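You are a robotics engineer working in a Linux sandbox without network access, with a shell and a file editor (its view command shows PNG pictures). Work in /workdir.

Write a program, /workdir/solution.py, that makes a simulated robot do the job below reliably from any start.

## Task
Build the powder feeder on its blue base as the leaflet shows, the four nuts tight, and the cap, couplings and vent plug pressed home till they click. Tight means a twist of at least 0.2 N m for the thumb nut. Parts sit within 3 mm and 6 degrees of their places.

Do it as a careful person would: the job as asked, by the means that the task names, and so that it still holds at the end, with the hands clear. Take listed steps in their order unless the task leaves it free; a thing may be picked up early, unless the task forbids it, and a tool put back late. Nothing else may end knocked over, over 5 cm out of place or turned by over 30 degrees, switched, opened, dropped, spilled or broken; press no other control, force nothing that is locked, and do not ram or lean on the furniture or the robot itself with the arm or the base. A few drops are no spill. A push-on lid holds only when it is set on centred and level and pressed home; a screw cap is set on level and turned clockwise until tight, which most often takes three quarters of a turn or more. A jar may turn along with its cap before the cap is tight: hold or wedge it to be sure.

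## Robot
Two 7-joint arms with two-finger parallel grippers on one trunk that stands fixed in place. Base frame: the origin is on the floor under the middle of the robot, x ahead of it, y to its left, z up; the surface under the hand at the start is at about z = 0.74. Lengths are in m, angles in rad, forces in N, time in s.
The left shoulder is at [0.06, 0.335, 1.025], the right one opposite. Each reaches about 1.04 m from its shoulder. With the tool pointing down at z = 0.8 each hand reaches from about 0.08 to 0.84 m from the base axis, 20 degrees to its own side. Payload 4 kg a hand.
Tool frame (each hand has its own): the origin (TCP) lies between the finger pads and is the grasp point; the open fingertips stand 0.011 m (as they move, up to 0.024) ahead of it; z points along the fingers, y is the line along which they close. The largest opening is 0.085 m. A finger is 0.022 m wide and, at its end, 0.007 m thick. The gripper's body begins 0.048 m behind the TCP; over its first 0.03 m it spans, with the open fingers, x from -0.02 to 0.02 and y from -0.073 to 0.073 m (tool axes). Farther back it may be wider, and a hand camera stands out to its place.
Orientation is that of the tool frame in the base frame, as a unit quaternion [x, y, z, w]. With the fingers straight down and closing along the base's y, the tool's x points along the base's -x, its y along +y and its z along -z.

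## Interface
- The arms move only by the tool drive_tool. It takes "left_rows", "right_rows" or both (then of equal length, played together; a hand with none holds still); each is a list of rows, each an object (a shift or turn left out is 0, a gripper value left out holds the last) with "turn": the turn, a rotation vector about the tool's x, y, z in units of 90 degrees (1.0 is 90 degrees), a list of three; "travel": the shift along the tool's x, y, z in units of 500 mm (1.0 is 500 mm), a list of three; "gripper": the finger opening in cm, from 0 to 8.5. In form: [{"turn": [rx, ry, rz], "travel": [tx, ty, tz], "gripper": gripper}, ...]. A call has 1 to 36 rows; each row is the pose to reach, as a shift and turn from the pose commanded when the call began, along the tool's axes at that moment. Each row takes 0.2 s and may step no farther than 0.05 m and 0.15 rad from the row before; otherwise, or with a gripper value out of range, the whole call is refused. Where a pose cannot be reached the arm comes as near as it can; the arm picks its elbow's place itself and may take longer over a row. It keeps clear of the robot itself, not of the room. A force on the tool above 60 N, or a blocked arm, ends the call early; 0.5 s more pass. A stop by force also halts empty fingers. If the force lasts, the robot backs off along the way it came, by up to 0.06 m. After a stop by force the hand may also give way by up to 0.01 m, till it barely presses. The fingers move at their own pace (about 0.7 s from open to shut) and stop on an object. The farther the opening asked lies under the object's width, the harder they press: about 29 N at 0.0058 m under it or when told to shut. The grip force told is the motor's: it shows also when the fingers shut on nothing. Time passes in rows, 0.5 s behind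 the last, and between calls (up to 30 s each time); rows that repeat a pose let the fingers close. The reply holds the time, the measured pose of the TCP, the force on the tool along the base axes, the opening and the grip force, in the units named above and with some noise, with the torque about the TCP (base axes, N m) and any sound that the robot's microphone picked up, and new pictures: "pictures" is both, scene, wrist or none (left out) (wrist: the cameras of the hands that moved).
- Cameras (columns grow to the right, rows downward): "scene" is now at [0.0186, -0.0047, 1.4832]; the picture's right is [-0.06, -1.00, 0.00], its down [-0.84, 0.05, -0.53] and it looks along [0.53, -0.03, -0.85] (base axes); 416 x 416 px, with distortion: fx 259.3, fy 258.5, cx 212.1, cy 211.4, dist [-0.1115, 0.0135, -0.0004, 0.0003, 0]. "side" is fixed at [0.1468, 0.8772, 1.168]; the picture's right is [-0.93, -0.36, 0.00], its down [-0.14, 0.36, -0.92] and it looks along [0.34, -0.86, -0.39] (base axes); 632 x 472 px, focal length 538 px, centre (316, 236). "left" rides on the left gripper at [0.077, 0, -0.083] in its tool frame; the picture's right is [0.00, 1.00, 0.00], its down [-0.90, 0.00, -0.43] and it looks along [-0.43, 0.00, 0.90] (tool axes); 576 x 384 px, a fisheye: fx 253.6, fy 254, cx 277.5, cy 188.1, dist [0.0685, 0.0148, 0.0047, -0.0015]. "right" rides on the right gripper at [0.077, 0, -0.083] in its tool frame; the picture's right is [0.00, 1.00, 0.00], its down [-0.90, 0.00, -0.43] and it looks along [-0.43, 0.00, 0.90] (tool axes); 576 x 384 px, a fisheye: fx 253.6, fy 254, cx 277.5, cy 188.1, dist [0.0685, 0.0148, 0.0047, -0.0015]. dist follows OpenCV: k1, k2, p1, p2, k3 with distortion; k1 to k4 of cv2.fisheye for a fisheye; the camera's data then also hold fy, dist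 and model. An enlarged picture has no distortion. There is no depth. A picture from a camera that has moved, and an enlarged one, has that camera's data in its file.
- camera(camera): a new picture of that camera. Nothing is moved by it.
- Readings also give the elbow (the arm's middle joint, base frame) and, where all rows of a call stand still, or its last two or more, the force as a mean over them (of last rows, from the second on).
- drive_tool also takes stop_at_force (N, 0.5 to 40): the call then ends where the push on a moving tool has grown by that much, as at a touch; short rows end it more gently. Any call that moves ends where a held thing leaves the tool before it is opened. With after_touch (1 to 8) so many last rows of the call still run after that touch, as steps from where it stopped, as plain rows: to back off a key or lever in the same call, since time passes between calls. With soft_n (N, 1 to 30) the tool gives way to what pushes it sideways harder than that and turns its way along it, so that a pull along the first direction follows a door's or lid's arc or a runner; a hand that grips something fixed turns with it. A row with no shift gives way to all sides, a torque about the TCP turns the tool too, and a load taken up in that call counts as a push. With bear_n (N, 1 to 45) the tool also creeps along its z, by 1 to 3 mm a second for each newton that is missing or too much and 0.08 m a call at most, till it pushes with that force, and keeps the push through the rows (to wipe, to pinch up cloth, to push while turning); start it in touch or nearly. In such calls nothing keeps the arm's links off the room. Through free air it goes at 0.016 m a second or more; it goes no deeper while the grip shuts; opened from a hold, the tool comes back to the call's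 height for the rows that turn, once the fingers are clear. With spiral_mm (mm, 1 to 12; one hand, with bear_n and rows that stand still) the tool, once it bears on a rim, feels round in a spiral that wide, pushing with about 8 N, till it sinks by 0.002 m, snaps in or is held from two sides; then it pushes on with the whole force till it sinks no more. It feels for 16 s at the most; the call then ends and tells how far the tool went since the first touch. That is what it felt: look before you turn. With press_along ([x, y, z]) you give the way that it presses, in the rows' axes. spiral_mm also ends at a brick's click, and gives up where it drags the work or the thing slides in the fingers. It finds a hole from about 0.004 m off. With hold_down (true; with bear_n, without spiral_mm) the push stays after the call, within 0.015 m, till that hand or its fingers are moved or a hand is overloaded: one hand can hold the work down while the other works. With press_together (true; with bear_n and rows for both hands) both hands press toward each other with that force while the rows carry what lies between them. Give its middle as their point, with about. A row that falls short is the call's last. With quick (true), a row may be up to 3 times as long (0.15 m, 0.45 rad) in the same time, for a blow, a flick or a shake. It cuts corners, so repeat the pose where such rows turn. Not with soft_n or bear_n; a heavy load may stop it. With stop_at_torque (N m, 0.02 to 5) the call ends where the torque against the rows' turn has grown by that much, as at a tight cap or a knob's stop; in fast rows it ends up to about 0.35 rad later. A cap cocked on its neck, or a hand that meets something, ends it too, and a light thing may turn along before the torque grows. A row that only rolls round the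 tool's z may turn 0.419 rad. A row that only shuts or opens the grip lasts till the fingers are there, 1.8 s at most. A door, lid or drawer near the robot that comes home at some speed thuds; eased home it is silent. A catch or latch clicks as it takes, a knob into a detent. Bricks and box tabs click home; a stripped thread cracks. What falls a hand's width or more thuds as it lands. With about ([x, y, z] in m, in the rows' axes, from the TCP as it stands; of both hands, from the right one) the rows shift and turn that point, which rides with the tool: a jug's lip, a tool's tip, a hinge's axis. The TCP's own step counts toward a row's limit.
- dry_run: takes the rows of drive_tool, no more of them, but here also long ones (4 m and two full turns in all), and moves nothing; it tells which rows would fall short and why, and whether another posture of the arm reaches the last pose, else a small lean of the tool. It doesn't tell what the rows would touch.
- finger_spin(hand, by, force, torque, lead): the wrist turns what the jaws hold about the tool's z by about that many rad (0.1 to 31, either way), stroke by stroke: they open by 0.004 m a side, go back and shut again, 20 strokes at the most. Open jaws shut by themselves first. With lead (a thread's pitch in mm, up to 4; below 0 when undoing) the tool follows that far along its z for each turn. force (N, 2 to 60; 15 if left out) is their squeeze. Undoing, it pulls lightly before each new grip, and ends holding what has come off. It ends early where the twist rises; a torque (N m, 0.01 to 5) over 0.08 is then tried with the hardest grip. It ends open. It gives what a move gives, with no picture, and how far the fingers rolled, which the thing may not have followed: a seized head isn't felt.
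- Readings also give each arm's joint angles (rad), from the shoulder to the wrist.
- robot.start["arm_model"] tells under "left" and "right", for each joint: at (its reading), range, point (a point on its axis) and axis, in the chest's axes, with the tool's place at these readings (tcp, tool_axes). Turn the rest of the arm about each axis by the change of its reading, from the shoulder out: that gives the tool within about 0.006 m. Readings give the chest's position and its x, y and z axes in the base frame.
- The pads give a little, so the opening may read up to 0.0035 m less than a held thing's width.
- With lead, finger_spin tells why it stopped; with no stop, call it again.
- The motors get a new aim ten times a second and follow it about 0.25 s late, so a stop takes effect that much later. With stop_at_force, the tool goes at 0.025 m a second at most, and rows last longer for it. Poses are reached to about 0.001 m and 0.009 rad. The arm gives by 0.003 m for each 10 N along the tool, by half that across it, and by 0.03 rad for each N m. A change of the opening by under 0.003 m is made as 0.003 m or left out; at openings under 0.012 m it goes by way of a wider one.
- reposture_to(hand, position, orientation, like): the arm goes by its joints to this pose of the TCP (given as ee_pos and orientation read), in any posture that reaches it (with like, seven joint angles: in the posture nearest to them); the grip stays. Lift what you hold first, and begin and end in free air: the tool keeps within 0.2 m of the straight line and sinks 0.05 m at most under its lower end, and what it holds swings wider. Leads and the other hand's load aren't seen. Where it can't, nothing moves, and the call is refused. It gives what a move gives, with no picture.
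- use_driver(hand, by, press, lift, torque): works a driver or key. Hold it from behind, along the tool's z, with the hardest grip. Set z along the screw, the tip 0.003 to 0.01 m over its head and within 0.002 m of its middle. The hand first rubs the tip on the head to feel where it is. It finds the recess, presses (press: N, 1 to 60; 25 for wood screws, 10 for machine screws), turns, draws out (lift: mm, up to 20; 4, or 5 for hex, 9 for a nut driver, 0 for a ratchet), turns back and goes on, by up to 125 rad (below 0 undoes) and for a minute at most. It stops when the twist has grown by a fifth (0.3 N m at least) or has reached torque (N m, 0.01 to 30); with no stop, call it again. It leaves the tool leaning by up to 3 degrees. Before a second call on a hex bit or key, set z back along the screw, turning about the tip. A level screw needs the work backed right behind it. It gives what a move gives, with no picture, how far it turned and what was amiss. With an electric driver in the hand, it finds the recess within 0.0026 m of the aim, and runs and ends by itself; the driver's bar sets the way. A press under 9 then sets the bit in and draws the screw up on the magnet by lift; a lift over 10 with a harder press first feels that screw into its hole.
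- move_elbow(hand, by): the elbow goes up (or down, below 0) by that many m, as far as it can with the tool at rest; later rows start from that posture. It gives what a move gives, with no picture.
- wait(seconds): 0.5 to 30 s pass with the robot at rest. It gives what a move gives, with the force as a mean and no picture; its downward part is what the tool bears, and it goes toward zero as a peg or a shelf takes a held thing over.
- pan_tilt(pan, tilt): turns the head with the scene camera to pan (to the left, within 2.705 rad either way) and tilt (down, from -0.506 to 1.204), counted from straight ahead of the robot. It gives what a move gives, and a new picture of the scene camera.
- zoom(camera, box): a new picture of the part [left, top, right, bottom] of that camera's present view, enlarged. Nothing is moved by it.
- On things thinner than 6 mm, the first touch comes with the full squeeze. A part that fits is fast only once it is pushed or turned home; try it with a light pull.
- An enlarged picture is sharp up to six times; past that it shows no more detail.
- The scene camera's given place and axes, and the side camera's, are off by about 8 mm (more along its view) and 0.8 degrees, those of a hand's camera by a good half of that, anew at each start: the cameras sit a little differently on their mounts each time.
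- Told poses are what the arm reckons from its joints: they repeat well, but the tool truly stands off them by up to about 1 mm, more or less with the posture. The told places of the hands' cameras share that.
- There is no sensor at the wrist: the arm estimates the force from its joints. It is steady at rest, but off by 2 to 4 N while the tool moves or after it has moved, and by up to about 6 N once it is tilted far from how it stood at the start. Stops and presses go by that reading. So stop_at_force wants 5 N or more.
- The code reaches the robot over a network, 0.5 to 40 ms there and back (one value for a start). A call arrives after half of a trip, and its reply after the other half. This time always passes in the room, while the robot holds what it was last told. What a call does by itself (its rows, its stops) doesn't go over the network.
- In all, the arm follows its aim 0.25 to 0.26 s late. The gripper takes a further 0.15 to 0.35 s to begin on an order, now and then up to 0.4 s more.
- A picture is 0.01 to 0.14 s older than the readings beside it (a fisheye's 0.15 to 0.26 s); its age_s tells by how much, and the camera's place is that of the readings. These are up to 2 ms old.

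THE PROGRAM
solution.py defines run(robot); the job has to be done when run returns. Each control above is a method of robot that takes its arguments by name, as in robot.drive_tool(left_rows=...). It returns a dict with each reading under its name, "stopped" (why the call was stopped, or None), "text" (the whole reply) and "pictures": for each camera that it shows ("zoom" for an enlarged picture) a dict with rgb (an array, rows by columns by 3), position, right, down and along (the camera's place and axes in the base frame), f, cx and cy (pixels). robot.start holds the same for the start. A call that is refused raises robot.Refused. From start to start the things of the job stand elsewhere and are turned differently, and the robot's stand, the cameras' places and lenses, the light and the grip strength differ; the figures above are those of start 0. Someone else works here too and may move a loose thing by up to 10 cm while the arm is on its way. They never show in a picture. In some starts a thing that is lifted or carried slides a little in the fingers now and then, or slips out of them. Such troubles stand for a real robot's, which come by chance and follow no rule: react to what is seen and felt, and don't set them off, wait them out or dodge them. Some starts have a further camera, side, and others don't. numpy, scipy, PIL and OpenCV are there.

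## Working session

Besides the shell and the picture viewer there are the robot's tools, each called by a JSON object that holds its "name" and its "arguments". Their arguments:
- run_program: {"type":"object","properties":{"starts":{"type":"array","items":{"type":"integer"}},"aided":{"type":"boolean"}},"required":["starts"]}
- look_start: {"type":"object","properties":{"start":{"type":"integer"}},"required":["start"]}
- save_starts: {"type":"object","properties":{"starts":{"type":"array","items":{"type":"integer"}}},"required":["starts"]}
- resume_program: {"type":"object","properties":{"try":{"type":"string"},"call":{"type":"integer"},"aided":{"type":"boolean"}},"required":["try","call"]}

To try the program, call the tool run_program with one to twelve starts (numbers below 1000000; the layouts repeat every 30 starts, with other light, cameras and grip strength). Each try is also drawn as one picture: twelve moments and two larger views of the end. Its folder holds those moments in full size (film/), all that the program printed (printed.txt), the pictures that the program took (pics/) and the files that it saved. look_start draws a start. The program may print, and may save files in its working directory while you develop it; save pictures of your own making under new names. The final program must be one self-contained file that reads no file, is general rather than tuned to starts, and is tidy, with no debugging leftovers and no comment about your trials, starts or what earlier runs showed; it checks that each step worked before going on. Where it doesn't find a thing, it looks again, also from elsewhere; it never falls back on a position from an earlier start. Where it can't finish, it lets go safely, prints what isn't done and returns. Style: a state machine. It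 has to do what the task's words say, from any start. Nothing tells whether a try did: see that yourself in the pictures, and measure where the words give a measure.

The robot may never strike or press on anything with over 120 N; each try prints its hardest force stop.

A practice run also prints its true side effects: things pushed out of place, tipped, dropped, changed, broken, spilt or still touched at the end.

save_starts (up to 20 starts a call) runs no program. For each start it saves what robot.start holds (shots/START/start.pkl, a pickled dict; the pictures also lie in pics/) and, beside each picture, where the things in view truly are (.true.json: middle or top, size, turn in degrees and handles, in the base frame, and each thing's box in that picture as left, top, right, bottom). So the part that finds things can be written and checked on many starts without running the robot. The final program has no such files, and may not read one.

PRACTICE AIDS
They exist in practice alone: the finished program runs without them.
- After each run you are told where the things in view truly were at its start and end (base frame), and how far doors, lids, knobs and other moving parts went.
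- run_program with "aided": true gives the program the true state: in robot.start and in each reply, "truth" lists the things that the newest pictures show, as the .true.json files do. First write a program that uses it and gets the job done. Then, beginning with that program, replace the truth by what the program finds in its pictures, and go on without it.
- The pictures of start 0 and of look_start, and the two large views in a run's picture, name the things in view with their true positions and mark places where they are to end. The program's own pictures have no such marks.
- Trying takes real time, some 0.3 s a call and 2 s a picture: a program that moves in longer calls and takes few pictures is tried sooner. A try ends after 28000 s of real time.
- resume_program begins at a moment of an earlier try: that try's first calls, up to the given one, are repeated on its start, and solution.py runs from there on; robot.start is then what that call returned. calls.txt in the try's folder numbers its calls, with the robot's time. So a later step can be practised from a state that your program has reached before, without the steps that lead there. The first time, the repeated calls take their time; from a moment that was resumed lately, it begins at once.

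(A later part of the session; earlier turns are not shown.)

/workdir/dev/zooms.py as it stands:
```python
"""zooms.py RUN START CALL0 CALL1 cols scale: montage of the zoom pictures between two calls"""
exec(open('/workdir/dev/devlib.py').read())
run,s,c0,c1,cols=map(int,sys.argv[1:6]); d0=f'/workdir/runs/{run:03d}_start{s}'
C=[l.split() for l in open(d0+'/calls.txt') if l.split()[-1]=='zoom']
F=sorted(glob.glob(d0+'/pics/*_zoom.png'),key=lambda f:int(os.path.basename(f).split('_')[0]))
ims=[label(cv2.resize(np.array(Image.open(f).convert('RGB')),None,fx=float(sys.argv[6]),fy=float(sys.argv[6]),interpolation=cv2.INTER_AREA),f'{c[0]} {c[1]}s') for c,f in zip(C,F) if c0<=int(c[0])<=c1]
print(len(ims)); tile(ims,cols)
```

{"name": "run_program", "arguments": {"starts": [112,113,114,115,116,117,118,119,120,121,122,123]}}

```text
start 112: the program ran to its end; ended at 2808 s after 1622 calls; force stops 0; side effects: none; picture: runs/027_start112/film.png
truly, at the start (base frame, m): feeder drive base middle [0.632, 0.131, 0.793], turned -89.0 degrees; glide ring middle [0.504, 0.256, 0.745], turned 78.0 degrees; metering disc middle [0.568, 0.546, 0.749], turned -78.0 degrees; chamber ring middle [0.652, 0.348, 0.766], turned 11.0 degrees; chamber cover middle [0.497, 0.384, 0.756], turned -90.0 degrees; white spreader shoe middle [0.774, -0.056, 0.767], turned 170.0 degrees; black suction shoe middle [0.774, -0.232, 0.767], turned 44.0 degrees; hopper funnel middle [0.464, -0.06, 0.768], turned 165.0 degrees; stirrer cone middle [0.449, -0.125, 0.776], turned -100.0 degrees; sight tube middle [0.706, 0.472, 0.768], turned 173.0 degrees; powder sieve middle [0.587, -0.138, 0.75], turned 128.0 degrees; hopper lid middle [0.688, -0.32, 0.75], turned 87.0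 degrees; red hub cap middle [0.838, -0.029, 0.747], turned -162.0 degrees; thumb nut middle [0.568, -0.351, 0.747], turned 101.0 degrees; thumb nut middle [0.419, -0.215, 0.747], turned 41.0 degrees; thumb nut middle [0.613, 0.007, 0.747], turned 14.0 degrees
truly, at the end (base frame, m): feeder drive base middle [0.632, 0.131, 0.793], turned -89.0 degrees; glide ring middle [0.631, 0.149, 0.78], turned 94.0 degrees; metering disc middle [0.632, 0.149, 0.794], turned -89.0 degrees; chamber ring middle [0.632, 0.148, 0.796], turned 11.0 degrees; chamber cover middle [0.632, 0.149, 0.838], turned -90.0 degrees; white spreader shoe middle [0.628, 0.185, 0.819], turned 90.0 degrees; black suction shoe middle [0.628, 0.113, 0.819], turned 89.0 degrees; hopper funnel middle [0.464, -0.06, 0.768], turned 165.0 degrees; stirrer cone middle [0.449, -0.125, 0.776], turned -100.0 degrees; sight tube middle [0.706, 0.472, 0.768], turned 173.0 degrees; powder sieve middle [0.587, -0.138, 0.75], turned 128.0 degrees; hopper lid middle [0.688, -0.32, 0.75], turned 87.0 degrees; red hub cap middle [0.632, 0.149, 0.812], turned -151.0 degrees; thumb nut middle [0.685, 0.203, 0.839], turned -177.0 degrees; thumb nut middle [0.686, 0.095, 0.839], turned 9.0 degrees; thumb nut middle [0.577, 0.202, 0.839], turned 28.0 degrees
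Setback in align: the cap slipped out of the fingers
Setback in pick: the cap is not seen where it was
Setback in inspect: the cap is not where it was
Setback in pick: the green coupling slipped out of the fingers
Setback in align: the green coupling slipped out of the fingers
Setback in choose: there is no grip for the part
Setback in choose: there is no grip for the part
Setback in choose: there is no grip for the part
Setback in choose: there is no grip for the part
Setback in search: not found: green coupling
Setback in choose: there is no grip for the part
Setback in search: not found: green coupling
Setback in search: not found: green coupling
Setback in search: not found: green coupling
Not done: green coupling, vent plug, funnel, stirrer, sight tube, sieve, lid

start 113: the program ran to its end; ended at 1988 s after 989 calls; force stops 0; side effects: none; picture: runs/027_start113/film.png
truly, at the start (base frame, m): feeder drive base middle [0.536, 0.034, 0.793], turned -101.0 degrees; glide ring middle [0.587, 0.524, 0.745], turned -49.0 degrees; metering disc middle [0.365, 0.471, 0.749], turned 120.0 degrees; chamber ring middle [0.548, 0.314, 0.766], turned 171.0 degrees; chamber cover middle [0.36, 0.254, 0.756], turned 35.0 degrees; white spreader shoe middle [0.309, -0.381, 0.767], turned -88.0 degrees; black suction shoe middle [0.487, -0.366, 0.767], turned 152.0 degrees; hopper funnel middle [0.693, -0.199, 0.768], turned -36.0 degrees; stirrer cone middle [0.366, -0.154, 0.776], turned -87.0 degrees; sight tube middle [0.561, 0.438, 0.768], turned 54.0 degrees; powder sieve middle [0.691, -0.374, 0.75], turned -69.0 degrees; hopper lid middle [0.399, -0.336, 0.75], turned 147.0 degrees; red hub cap middle [0.56, 0.197, 0.747], turned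 -77.0 degrees; thumb nut middle [0.458, -0.24, 0.747], turned -3.0 degrees; thumb nut middle [0.317, -0.185, 0.747], turned -50.0 degrees; thumb nut middle [0.33, -0.002, 0.747], turned -32.0 degrees
truly, at the end (base frame, m): feeder drive base middle [0.536, 0.035, 0.793], turned -101.0 degrees; glide ring middle [0.539, 0.052, 0.78], turned -105.0 degrees; metering disc middle [0.54, 0.053, 0.794], turned 79.0 degrees; chamber ring middle [0.539, 0.052, 0.796], turned 174.0 degrees; chamber cover middle [0.54, 0.053, 0.838], turned -101.0 degrees; white spreader shoe middle [0.543, 0.089, 0.819], turned 78.0 degrees; black suction shoe middle [0.529, 0.018, 0.819], turned 79.0 degrees; hopper funnel middle [0.569, 0.047, 0.863], turned -2.0 degrees; stirrer cone middle [0.569, 0.047, 0.878], turned -53.0 degrees; sight tube middle [0.569, 0.047, 0.909], turned -41.0 degrees; powder sieve middle [0.569, 0.048, 0.937], turned -20.0 degrees; hopper lid middle [0.57, 0.048, 0.949], turned -88.0 degrees; red hub cap middle [0.54, 0.052, 0.812], turned -88.0 degrees; thumb nut middle [0.603, 0.095, 0.839], turned 1.0 degrees; thumb nut middle [0.582, -0.011, 0.839], turned -57.0 degrees; thumb nut middle [0.476, 0.01, 0.839], turned -37.0 degrees
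Setback in align: the nut slipped out of the fingers
Setback in align: the sight tube slipped out of the fingers
The feeder is built.

start 114: the program ran to its end; ended at 2105 s after 1029 calls; force stops 0; side effects: none; picture: runs/027_start114/film.png
truly, at the start (base frame, m): feeder drive base middle [0.633, -0.047, 0.793], turned -93.0 degrees; glide ring middle [0.771, 0.38, 0.745], turned 15.0 degrees; metering disc middle [0.504, 0.387, 0.749], turned -147.0 degrees; chamber ring middle [0.699, 0.181, 0.766], turned -3.0 degrees; chamber cover middle [0.519, 0.16, 0.756], turned -44.0 degrees; white spreader shoe middle [0.607, -0.348, 0.767], turned 171.0 degrees; black suction shoe middle [0.849, -0.164, 0.767], turned -71.0 degrees; hopper funnel middle [0.474, -0.26, 0.768], turned 53.0 degrees; stirrer cone middle [0.498, -0.09, 0.776], turned 161.0 degrees; sight tube middle [0.732, 0.299, 0.768], turned -81.0 degrees; powder sieve middle [0.78, -0.009, 0.75], turned -90.0 degrees; hopper lid middle [0.635, -0.537, 0.75], turned -151.0 degrees; red hub cap middle [0.598, -0.4, 0.747], turned 60.0 degrees; thumb nut middle [0.492, -0.185, 0.747], turned 159.0 degrees; thumb nut middle [0.495, -0.35, 0.747], turned -65.0 degrees; thumb nut middle [0.546, -0.18, 0.747], turned -73.0 degrees
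truly, at the end (base frame, m): feeder drive base middle [0.633, -0.047, 0.793], turned -93.0 degrees; glide ring middle [0.635, -0.029, 0.78], turned -19.0 degrees; metering disc middle [0.635, -0.03, 0.794], turned -94.0 degrees; chamber ring middle [0.634, -0.029, 0.796], turned 10.0 degrees; chamber cover middle [0.635, -0.029, 0.838], turned -94.0 degrees; white spreader shoe middle [0.633, 0.007, 0.819], turned 85.0 degrees; black suction shoe middle [0.629, -0.065, 0.819], turned -94.0 degrees; hopper funnel middle [0.665, -0.031, 0.863], turned 94.0 degrees; stirrer cone middle [0.665, -0.031, 0.878], turned -157.0 degrees; sight tube middle [0.665, -0.032, 0.909], turned -100.0 degrees; powder sieve middle [0.665, -0.032, 0.937], turned -80.0 degrees; hopper lid middle [0.666, -0.031, 0.949], turned -169.0 degrees; red hub cap middle [0.634, -0.029, 0.812], turned 41.0 degrees; thumb nut middle [0.577, -0.08, 0.839], turned 160.0 degrees; thumb nut middle [0.691, 0.022, 0.839], turned 10.0 degrees; thumb nut middle [0.584, 0.028, 0.839], turned -82.0 degrees
The feeder is built.

start 115: the program ran to its end; ended at 2042 s after 1000 calls; force stops 0; side effects: none; picture: runs/027_start115/film.png
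truly, at the start (base frame, m): feeder drive base middle [0.535, 0.132, 0.793], turned -90.0 degrees; glide ring middle [0.527, 0.524, 0.745], turned -95.0 degrees; metering disc middle [0.379, 0.546, 0.749], turned -175.0 degrees; chamber ring middle [0.633, 0.344, 0.766], turned 91.0 degrees; chamber cover middle [0.459, 0.34, 0.756], turned -110.0 degrees; white spreader shoe middle [0.367, -0.088, 0.767], turned -23.0 degrees; black suction shoe middle [0.739, -0.063, 0.767], turned -95.0 degrees; hopper funnel middle [0.668, 0.036, 0.768], turned 26.0 degrees; stirrer cone middle [0.383, -0.152, 0.776], turned -27.0 degrees; sight tube middle [0.667, 0.218, 0.768], turned -55.0 degrees; powder sieve middle [0.41, 0.198, 0.75], turned 89.0 degrees; hopper lid middle [0.463, -0.091, 0.75], turned 101.0 degrees; red hub cap middle [0.352, -0.255, 0.747], turned 140.0 degrees; thumb nut middle [0.337, 0.308, 0.747], turned -23.0 degrees; thumb nut middle [0.399, -0.322, 0.747], turned -72.0 degrees; thumb nut middle [0.498, -0.168, 0.747], turned 104.0 degrees
truly, at the end (base frame, m): feeder drive base middle [0.535, 0.132, 0.793], turned -90.0 degrees; glide ring middle [0.535, 0.15, 0.78], turned -110.0 degrees; metering disc middle [0.536, 0.15, 0.794], turned -180.0 degrees; chamber ring middle [0.535, 0.15, 0.796], turned 91.0 degrees; chamber cover middle [0.536, 0.15, 0.838], turned -90.0 degrees; white spreader shoe middle [0.532, 0.186, 0.819], turned 90.0 degrees; black suction shoe middle [0.532, 0.114, 0.819], turned -89.0 degrees; hopper funnel middle [0.566, 0.151, 0.863], turned 56.0 degrees; stirrer cone middle [0.566, 0.151, 0.878], turned 18.0 degrees; sight tube middle [0.566, 0.151, 0.909], turned -70.0 degrees; powder sieve middle [0.567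, 0.151, 0.937], turned 104.0 degrees; hopper lid middle [0.567, 0.151, 0.949], turned 131.0 degrees; red hub cap middle [0.535, 0.15, 0.812], turned -40.0 degrees; thumb nut middle [0.481, 0.096, 0.839], turned -65.0 degrees; thumb nut middle [0.589, 0.204, 0.839], turned -158.0 degrees; thumb nut middle [0.481, 0.204, 0.839], turned 119.0 degrees
The feeder is built.

start 116: the program ran to its end; ended at 2171 s after 1032 calls; force stops 0; side effects: none; picture: runs/027_start116/film.png
truly, at the start (base frame, m): feeder drive base middle [0.664, 0.123, 0.793], turned -2.0 degrees; glide ring middle [0.449, 0.092, 0.745], turned 38.0 degrees; metering disc middle [0.422, 0.468, 0.749], turned 57.0 degrees; chamber ring middle [0.563, 0.305, 0.766], turned -145.0 degrees; chamber cover middle [0.364, 0.284, 0.756], turned 96.0 degrees; white spreader shoe middle [0.326, -0.196, 0.767], turned -21.0 degrees; black suction shoe middle [0.67, -0.084, 0.767], turned -58.0 degrees; hopper funnel middle [0.542, -0.347, 0.768], turned -17.0 degrees; stirrer cone middle [0.482, 0.021, 0.776], turned -60.0 degrees; sight tube middle [0.628, 0.523, 0.768], turned 23.0 degrees; powder sieve middle [0.453, -0.187, 0.75], turned -17.0 degrees; hopper lid middle [0.319, -0.014, 0.75], turned -50.0 degrees; red hub cap middle [0.526, 0.119, 0.747], turned -24.0 degrees; thumb nut middle [0.301, -0.292, 0.747], turned -161.0 degrees; thumb nut middle [0.363, -0.264, 0.747], turned -151.0 degrees; thumb nut middle [0.35, 0.065, 0.747], turned -57.0 degrees
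truly, at the end (base frame, m): feeder drive base middle [0.664, 0.123, 0.793], turned -2.0 degrees; glide ring middle [0.646, 0.123, 0.78], turned 6.0 degrees; metering disc middle [0.647, 0.124, 0.794], turned -2.0 degrees; chamber ring middle [0.647, 0.124, 0.796], turned -130.0 degrees; chamber cover middle [0.646, 0.124, 0.838], turned -2.0 degrees; white spreader shoe middle [0.61, 0.12, 0.819], turned -3.0 degrees; black suction shoe middle [0.682, 0.118, 0.819], turned -2.0 degrees; hopper funnel middle [0.647, 0.154, 0.863], turned -64.0 degrees; stirrer cone middle [0.647, 0.154, 0.878], turned -47.0 degrees; sight tube middle [0.647, 0.154, 0.909], turned -9.0 degrees; powder sieve middle [0.647, 0.154, 0.937], turned -4.0 degrees; hopper lid middle [0.647, 0.154, 0.949], turned -82.0 degrees; red hub cap middle [0.646, 0.123, 0.812], turned -40.0 degrees; thumb nut middle [0.594, 0.179, 0.839], turned -146.0 degrees; thumb nut middle [0.702, 0.176, 0.839], turned -154.0 degrees; thumb nut middle [0.698, 0.068, 0.839], turned -40.0 degrees
Setback in align: the right arm does not reach its goal
Setback in align: the nut slipped out of the fingers
Setback in align: the yellow coupling slipped out of the fingers
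The feeder is built.

start 117: the program ran to its end; ended at 2071 s after 988 calls; force stops 0; side effects: none; picture: runs/027_start117/film.png
truly, at the start (base frame, m): feeder drive base middle [0.492, 0.07, 0.793], turned -175.0 degrees; glide ring middle [0.525, 0.493, 0.745], turned -46.0 degrees; metering disc middle [0.256, 0.432, 0.749], turned 157.0 degrees; chamber ring middle [0.546, 0.234, 0.766], turned -99.0 degrees; chamber cover middle [0.329, 0.255, 0.756], turned -65.0 degrees; white spreader shoe middle [0.265, -0.114, 0.767], turned 15.0 degrees; black suction shoe middle [0.658, -0.17, 0.767], turned -137.0 degrees; hopper funnel middle [0.27, -0.356, 0.768], turned -94.0 degrees; stirrer cone middle [0.321, 0.061, 0.776], turned 162.0 degrees; sight tube middle [0.515, 0.416, 0.768], turned 76.0 degrees; powder sieve middle [0.332, -0.098, 0.75], turned 138.0 degrees; hopper lid middle [0.272, -0.191, 0.75], turned 92.0 degrees; red hub cap middle [0.6, -0.22, 0.747], turned 37.0 degrees; thumb nut middle [0.574, -0.065, 0.747], turned -160.0 degrees; thumb nut middle [0.359, -0.03, 0.747], turned -11.0 degrees; thumb nut middle [0.485, -0.38, 0.747], turned -91.0 degrees
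truly, at the end (base frame, m): feeder drive base middle [0.492, 0.07, 0.793], turned -175.0 degrees; glide ring middle [0.509, 0.071, 0.78], turned -161.0 degrees; metering disc middle [0.51, 0.072, 0.794], turned 95.0 degrees; chamber ring middle [0.51, 0.071, 0.796], turned -138.0 degrees; chamber cover middle [0.51, 0.072, 0.838], turned -175.0 degrees; white spreader shoe middle [0.546, 0.078, 0.819], turned 4.0 degrees; black suction shoe middle [0.474, 0.072, 0.819], turned 5.0 degrees; hopper funnel middle [0.513, 0.042, 0.863], turned 16.0 degrees; stirrer cone middle [0.513, 0.042, 0.878], turned 137.0 degrees; sight tube middle [0.514, 0.042, 0.909], turned 52.0 degrees; powder sieve middle [0.514, 0.042, 0.937], turned 173.0 degrees; hopper lid middle [0.514, 0.041, 0.949], turned -173.0 degrees; red hub cap middle [0.51, 0.071, 0.812], turned 73.0 degrees; thumb nut middle [0.559, 0.13, 0.839], turned -140.0 degrees; thumb nut middle [0.46, 0.013, 0.839], turned -29.0 degrees; thumb nut middle [0.451, 0.121, 0.839], turned -67.0 degrees
Setback in pick: the disc is not seen where it was
Setback in inspect: the disc is not where it was
Setback in search: the left arm was stopped: stopped in row 7 (left hand): the arm was blocked (arm near the robot's body); the commanded pose is now the measured one
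Setback in search: the left arm does not reach its goal
The feeder is built.

start 118: the program ran to its end; ended at 2016 s after 1036 calls; force stops 0; side effects: none; picture: runs/027_start118/film.png
truly, at the start (base frame, m): feeder drive base middle [0.538, 0.031, 0.793], turned 3.0 degrees; glide ring middle [0.518, 0.382, 0.745], turned 118.0 degrees; metering disc middle [0.551, 0.504, 0.749], turned 108.0 degrees; chamber ring middle [0.673, 0.208, 0.766], turned 109.0 degrees; chamber cover middle [0.456, 0.238, 0.756], turned 14.0 degrees; white spreader shoe middle [0.809, -0.252, 0.767], turned 115.0 degrees; black suction shoe middle [0.39, -0.159, 0.767], turned -119.0 degrees; hopper funnel middle [0.671, -0.413, 0.768], turned 172.0 degrees; stirrer cone middle [0.47, -0.13, 0.776], turned 62.0 degrees; sight tube middle [0.668, 0.403, 0.768], turned 147.0 degrees; powder sieve middle [0.388, -0.038, 0.75], turned -29.0 degrees; hopper lid middle [0.559, -0.182, 0.75], turned -149.0 degrees; red hub cap middle [0.716, 0.078, 0.747], turned -50.0 degrees; thumb nut middle [0.376, 0.057, 0.747], turned 128.0 degrees; thumb nut middle [0.402, -0.219, 0.747], turned -172.0 degrees; thumb nut middle [0.53, -0.321, 0.747], turned 107.0 degrees
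truly, at the end (base frame, m): feeder drive base middle [0.538, 0.031, 0.793], turned 3.0 degrees; glide ring middle [0.521, 0.03, 0.78], turned 46.0 degrees; metering disc middle [0.52, 0.029, 0.794], turned 3.0 degrees; chamber ring middle [0.521, 0.03, 0.796], turned 52.0 degrees; chamber cover middle [0.521, 0.03, 0.838], turned 3.0 degrees; white spreader shoe middle [0.486, 0.024, 0.819], turned -175.0 degrees; black suction shoe middle [0.557, 0.027, 0.819], turned -176.0 degrees; hopper funnel middle [0.519, 0.06, 0.863], turned -140.0 degrees; stirrer cone middle [0.519, 0.06, 0.878], turned 66.0 degrees; sight tube middle [0.52, 0.06, 0.909], turned 105.0 degrees; powder sieve middle [0.52, 0.06, 0.937], turned 63.0 degrees; hopper lid middle [0.52, 0.06, 0.949], turned -176.0 degrees; red hub cap middle [0.52, 0.03, 0.812], turned -123.0 degrees; thumb nut middle [0.47, -0.027, 0.839], turned 7.0 degrees; thumb nut middle [0.463, 0.08, 0.839], turned 175.0 degrees; thumb nut middle [0.571, 0.087, 0.839], turned 60.0 degrees
Setback in pick: the cover is not seen where it was
Setback in inspect: the cover is not where it was
The feeder is built.

start 119: the program ran to its end; ended at 2092 s after 1067 calls; force stops 0; side effects: none; picture: runs/027_start119/film.png
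truly, at the start (base frame, m): feeder drive base middle [0.478, 0.096, 0.793], turned -155.0 degrees; glide ring middle [0.528, 0.437, 0.745], turned 33.0 degrees; metering disc middle [0.413, 0.482, 0.749], turned 169.0 degrees; chamber ring middle [0.698, 0.308, 0.766], turned 74.0 degrees; chamber cover middle [0.471, 0.294, 0.756], turned -82.0 degrees; white spreader shoe middle [0.47, -0.219, 0.767], turned -98.0 degrees; black suction shoe middle [0.735, -0.221, 0.767], turned -75.0 degrees; hopper funnel middle [0.826, -0.274, 0.768], turned 95.0 degrees; stirrer cone middle [0.684, -0.018, 0.776], turned 7.0 degrees; sight tube middle [0.608, 0.482, 0.768], turned -7.0 degrees; powder sieve middle [0.77, 0.115, 0.75], turned 97.0 degrees; hopper lid middle [0.779, -0.119, 0.75], turned 50.0 degrees; red hub cap middle [0.581, 0.282, 0.747], turned 70.0 degrees; thumb nut middle [0.663, 0.032, 0.747], turned 63.0 degrees; thumb nut middle [0.641, 0.117, 0.747], turned 30.0 degrees; thumb nut middle [0.493, -0.053, 0.747], turned 22.0 degrees
truly, at the end (base frame, m): feeder drive base middle [0.478, 0.096, 0.793], turned -155.0 degrees; glide ring middle [0.495, 0.104, 0.78], turned -3.0 degrees; metering disc middle [0.495, 0.103, 0.794], turned 115.0 degrees; chamber ring middle [0.495, 0.103, 0.796], turned 39.0 degrees; chamber cover middle [0.495, 0.103, 0.838], turned -155.0 degrees; white spreader shoe middle [0.527, 0.122, 0.819], turned 24.0 degrees; black suction shoe middle [0.461, 0.092, 0.819], turned 26.0 degrees; hopper funnel middle [0.508, 0.076, 0.863], turned 180.0 degrees; stirrer cone middle [0.508, 0.076, 0.878], turned 32.0 degrees; sight tube middle [0.508, 0.076, 0.909], turned -42.0 degrees; powder sieve middle [0.508, 0.076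, 0.937], turned 77.0 degrees; hopper lid middle [0.508, 0.076, 0.949], turned 74.0 degrees; red hub cap middle [0.495, 0.103, 0.812], turned 52.0 degrees; thumb nut middle [0.468, 0.032, 0.839], turned -53.0 degrees; thumb nut middle [0.566, 0.077, 0.839], turned -50.0 degrees; thumb nut middle [0.521, 0.175, 0.839], turned -7.0 degrees
Setback in align: the nut slipped out of the fingers
Setback in align: the green coupling slipped out of the fingers
The feeder is built.

start 120: the program ran to its end; ended at 1956 s after 1004 calls; force stops 0; side effects: none; picture: runs/027_start120/film.png
truly, at the start (base frame, m): feeder drive base middle [0.418, -0.099, 0.793], turned 4.0 degrees; glide ring middle [0.378, 0.251, 0.745], turned 87.0 degrees; metering disc middle [0.336, 0.384, 0.749], turned -155.0 degrees; chamber ring middle [0.514, 0.247, 0.766], turned 96.0 degrees; chamber cover middle [0.484, 0.071, 0.756], turned -84.0 degrees; white spreader shoe middle [0.549, -0.036, 0.767], turned 12.0 degrees; black suction shoe middle [0.638, -0.089, 0.767], turned 132.0 degrees; hopper funnel middle [0.579, -0.536, 0.768], turned 176.0 degrees; stirrer cone middle [0.603, 0.004, 0.776], turned -147.0 degrees; sight tube middle [0.547, 0.363, 0.768], turned -105.0 degrees; powder sieve middle [0.457, -0.507, 0.75], turned -44.0 degrees; hopper lid middle [0.711, -0.313, 0.75], turned 27.0 degrees; red hub cap middle [0.31, 0.04, 0.747], turned -86.0 degrees; thumb nut middle [0.47, -0.305, 0.747], turned -135.0 degrees; thumb nut middle [0.307, -0.241, 0.747], turned 141.0 degrees; thumb nut middle [0.289, -0.161, 0.747], turned -4.0 degrees
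truly, at the end (base frame, m): feeder drive base middle [0.418, -0.099, 0.793], turned 4.0 degrees; glide ring middle [0.4, -0.1, 0.78], turned 31.0 degrees; metering disc middle [0.4, -0.1, 0.794], turned -176.0 degrees; chamber ring middle [0.4, -0.101, 0.796], turned 71.0 degrees; chamber cover middle [0.4, -0.101, 0.838], turned 4.0 degrees; white spreader shoe middle [0.365, -0.108, 0.819], turned 5.0 degrees; black suction shoe middle [0.436, -0.102, 0.819], turned -175.0 degrees; hopper funnel middle [0.398, -0.071, 0.863], turned -134.0 degrees; stirrer cone middle [0.398, -0.071, 0.878], turned -142.0 degrees; sight tube middle [0.398, -0.07, 0.909], turned -145.0 degrees; powder sieve middle [0.398, -0.07, 0.937], turned -45.0 degrees; hopper lid middle [0.398, -0.07, 0.949], turned 62.0 degrees; red hub cap middle [0.4, -0.1, 0.812], turned -96.0 degrees; thumb nut middle [0.45, -0.043, 0.839], turned -171.0 degrees; thumb nut middle [0.35, -0.158, 0.839], turned 141.0 degrees; thumb nut middle [0.342, -0.05, 0.839], turned 36.0 degrees
Setback in align: the sieve slipped out of the fingers
The feeder is built.

start 121: the program ran to its end; ended at 1981 s after 976 calls; force stops 0; side effects: none; picture: runs/027_start121/film.png
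truly, at the start (base frame, m): feeder drive base middle [0.595, 0.018, 0.793], turned -90.0 degrees; glide ring middle [0.603, 0.366, 0.745], turned -93.0 degrees; metering disc middle [0.448, 0.374, 0.749], turned 72.0 degrees; chamber ring middle [0.664, 0.237, 0.766], turned 83.0 degrees; chamber cover middle [0.467, 0.225, 0.756], turned -92.0 degrees; white spreader shoe middle [0.498, -0.354, 0.767], turned -150.0 degrees; black suction shoe middle [0.413, -0.235, 0.767], turned -164.0 degrees; hopper funnel middle [0.726, -0.002, 0.768], turned 11.0 degrees; stirrer cone middle [0.475, -0.019, 0.776], turned 80.0 degrees; sight tube middle [0.679, 0.394, 0.768], turned 46.0 degrees; powder sieve middle [0.852, -0.252, 0.75], turned 51.0 degrees; hopper lid middle [0.495, -0.273, 0.75], turned 168.0 degrees; red hub cap middle [0.485, -0.184, 0.747], turned -43.0 degrees; thumb nut middle [0.504, -0.116, 0.747], turned 130.0 degrees; thumb nut middle [0.46, 0.057, 0.747], turned 74.0 degrees; thumb nut middle [0.391, -0.132, 0.747], turned -120.0 degrees
truly, at the end (base frame, m): feeder drive base middle [0.595, 0.018, 0.793], turned -90.0 degrees; glide ring middle [0.596, 0.036, 0.78], turned -93.0 degrees; metering disc middle [0.595, 0.036, 0.794], turned 0.0 degrees; chamber ring middle [0.596, 0.036, 0.796], turned 97.0 degrees; chamber cover middle [0.596, 0.036, 0.838], turned -90.0 degrees; white spreader shoe middle [0.592, 0.071, 0.819], turned -89.0 degrees; black suction shoe middle [0.592, 0.0, 0.819], turned -91.0 degrees; hopper funnel middle [0.626, 0.035, 0.863], turned 41.0 degrees; stirrer cone middle [0.626, 0.035, 0.878], turned 95.0 degrees; sight tube middle [0.626, 0.036, 0.909], turned 16.0 degrees; powder sieve middle [0.626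, 0.036, 0.937], turned 126.0 degrees; hopper lid middle [0.625, 0.035, 0.949], turned 78.0 degrees; red hub cap middle [0.596, 0.036, 0.812], turned -12.0 degrees; thumb nut middle [0.542, 0.09, 0.839], turned 115.0 degrees; thumb nut middle [0.649, -0.019, 0.839], turned -86.0 degrees; thumb nut middle [0.65, 0.089, 0.839], turned -132.0 degrees
The feeder is built.

start 122: the program ran to its end; ended at 1954 s after 986 calls; force stops 0; side effects: none; picture: runs/027_start122/film.png
truly, at the start (base frame, m): feeder drive base middle [0.535, 0.082, 0.793], turned -90.0 degrees; glide ring middle [0.493, 0.401, 0.745], turned 1.0 degrees; metering disc middle [0.642, 0.545, 0.749], turned -139.0 degrees; chamber ring middle [0.611, 0.284, 0.766], turned -118.0 degrees; chamber cover middle [0.433, 0.269, 0.756], turned 96.0 degrees; white spreader shoe middle [0.729, -0.248, 0.767], turned -45.0 degrees; black suction shoe middle [0.497, -0.079, 0.767], turned -39.0 degrees; hopper funnel middle [0.831, -0.049, 0.768], turned 54.0 degrees; stirrer cone middle [0.484, -0.192, 0.776], turned -87.0 degrees; sight tube middle [0.42, 0.558, 0.768], turned 126.0 degrees; powder sieve middle [0.37, -0.202, 0.75], turned 8.0 degrees; hopper lid middle [0.401, -0.096, 0.75], turned 34.0 degrees; red hub cap middle [0.669, 0.111, 0.747], turned 146.0 degrees; thumb nut middle [0.42, 0.13, 0.747], turned -104.0 degrees; thumb nut middle [0.378, 0.079, 0.747], turned 171.0 degrees; thumb nut middle [0.499, -0.361, 0.747], turned 116.0 degrees
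truly, at the end (base frame, m): feeder drive base middle [0.535, 0.082, 0.793], turned -90.0 degrees; glide ring middle [0.535, 0.1, 0.78], turned 16.0 degrees; metering disc middle [0.535, 0.1, 0.794], turned 180.0 degrees; chamber ring middle [0.534, 0.101, 0.796], turned -103.0 degrees; chamber cover middle [0.535, 0.1, 0.838], turned -90.0 degrees; white spreader shoe middle [0.531, 0.136, 0.819], turned -92.0 degrees; black suction shoe middle [0.531, 0.064, 0.819], turned 88.0 degrees; hopper funnel middle [0.565, 0.1, 0.863], turned 130.0 degrees; stirrer cone middle [0.565, 0.1, 0.878], turned -162.0 degrees; sight tube middle [0.565, 0.1, 0.909], turned 81.0 degrees; powder sieve middle [0.565, 0.1, 0.937], turned 53.0 degrees; hopper lid middle [0.566, 0.1, 0.949], turned 64.0 degrees; red hub cap middle [0.535, 0.1, 0.812], turned 146.0 degrees; thumb nut middle [0.589, 0.154, 0.839], turned -178.0 degrees; thumb nut middle [0.589, 0.046, 0.839], turned 89.0 degrees; thumb nut middle [0.481, 0.046, 0.839], turned 135.0 degrees
The feeder is built.

start 123: the program ran to its end; ended at 1127 s after 488 calls; force stops 0; side effects: none; picture: runs/027_start123/film.png
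truly, at the start (base frame, m): feeder drive base middle [0.575, -0.072, 0.793], turned -90.0 degrees; glide ring middle [0.687, 0.388, 0.745], turned 40.0 degrees; metering disc middle [0.454, 0.299, 0.749], turned 32.0 degrees; chamber ring middle [0.66, 0.191, 0.766], turned -100.0 degrees; chamber cover middle [0.493, 0.129, 0.756], turned -84.0 degrees; white spreader shoe middle [0.797, -0.095, 0.767], turned 115.0 degrees; black suction shoe middle [0.582, -0.31, 0.767], turned -40.0 degrees; hopper funnel middle [0.42, -0.042, 0.768], turned 174.0 degrees; stirrer cone middle [0.505, -0.285, 0.776], turned 66.0 degrees; sight tube middle [0.71, -0.005, 0.768], turned -2.0 degrees; powder sieve middle [0.436, -0.384, 0.75], turned -119.0 degrees; hopper lid middle [0.552, -0.375, 0.75], turned -91.0 degrees; red hub cap middle [0.381, -0.144, 0.747], turned 138.0 degrees; thumb nut middle [0.525, -0.219, 0.747], turned 87.0 degrees; thumb nut middle [0.747, -0.114, 0.747], turned 172.0 degrees; thumb nut middle [0.514, -0.472, 0.747], turned 5.0 degrees
truly, at the end (base frame, m): feeder drive base middle [0.575, -0.072, 0.793], turned -90.0 degrees; glide ring middle [0.576, -0.054, 0.78], turned -35.0 degrees; metering disc middle [0.576, -0.054, 0.794], turned -91.0 degrees; chamber ring middle [0.576, -0.054, 0.796], turned -161.0 degrees; chamber cover middle [0.576, -0.055, 0.838], turned -90.0 degrees; white spreader shoe middle [0.797, -0.095, 0.767], turned 115.0 degrees; black suction shoe middle [0.582, -0.31, 0.767], turned -40.0 degrees; hopper funnel middle [0.42, -0.042, 0.768], turned 174.0 degrees; stirrer cone middle [0.505, -0.285, 0.776], turned 66.0 degrees; sight tube middle [0.71, -0.005, 0.768], turned -2.0 degrees; powder sieve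 middle [0.436, -0.384, 0.75], turned -119.0 degrees; hopper lid middle [0.552, -0.375, 0.75], turned -91.0 degrees; red hub cap middle [0.575, -0.054, 0.812], turned -179.0 degrees; thumb nut middle [0.522, 0.0, 0.841], turned 86.0 degrees; thumb nut middle [0.521, -0.108, 0.84], turned -154.0 degrees; thumb nut middle [0.629, -0.109, 0.839], turned -8.0 degrees
Setback in align: the nut slipped out of the fingers
Setback in choose: there is no grip for the part
Setback in choose: there is no grip for the part
Setback in choose: there is no grip for the part
Setback in choose: there is no grip for the part
Setback in choose: there is no grip for the part
Setback in choose: there is no grip for the part
Setback in choose: there is no grip for the part
Setback in choose: there is no grip for the part
Setback in choose: there is no grip for the part
Setback in choose: there is no grip for the part
Setback in choose: there is no grip for the part
Setback in choose: there is no grip for the part
Not done: nut, black shoe, white shoe, yellow coupling, green coupling, vent plug, funnel, stirrer, sight tube, sieve, lid
```

```bash
cd /workdir; awk '{print $1,$2,$4}' runs/027_start123/calls.txt | sed -n '440,490p' | tr '\n' ';'; python dev/zooms.py 027 123 455 488 4 0.5
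```

```text
440 831.4 zoom;441 833.0 drive_tool;442 834.0 wait;443 834.0 zoom;444 834.2 zoom;445 834.2 zoom;446 835.5 drive_tool;447 836.2 drive_tool;448 836.9 drive_tool;449 838.2 drive_tool;450 839.4 drive_tool;451 840.4 wait;452 840.4 zoom;453 840.4 zoom;454 841.4 drive_tool;455 905.5 finger_spin;456 906.6 wait;457 906.6 zoom;458 906.6 zoom;459 907.5 drive_tool;460 979.1 finger_spin;461 980.1 wait;462 980.1 zoom;463 980.1 zoom;464 981.1 drive_tool;465 1022.1 finger_spin;466 1023.1 wait;467 1023.1 zoom;468 1023.1 zoom;469 1024.1 drive_tool;470 1036.5 finger_spin;471 1037.6 wait;472 1037.6 zoom;473 1037.6 zoom;474 1038.9 drive_tool;475 1046.2 drive_tool;476 1053.2 drive_tool;477 1060.2 drive_tool;478 1067.1 drive_tool;479 1073.9 drive_tool;480 1080.8 drive_tool;481 1087.6 drive_tool;482 1094.6 drive_tool;483 1101.6 drive_tool;484 1108.6 drive_tool;485 1115.5 drive_tool;486 1122.1 drive_tool;487 1122.8 drive_tool;488 1126.6 drive_tool;8
```

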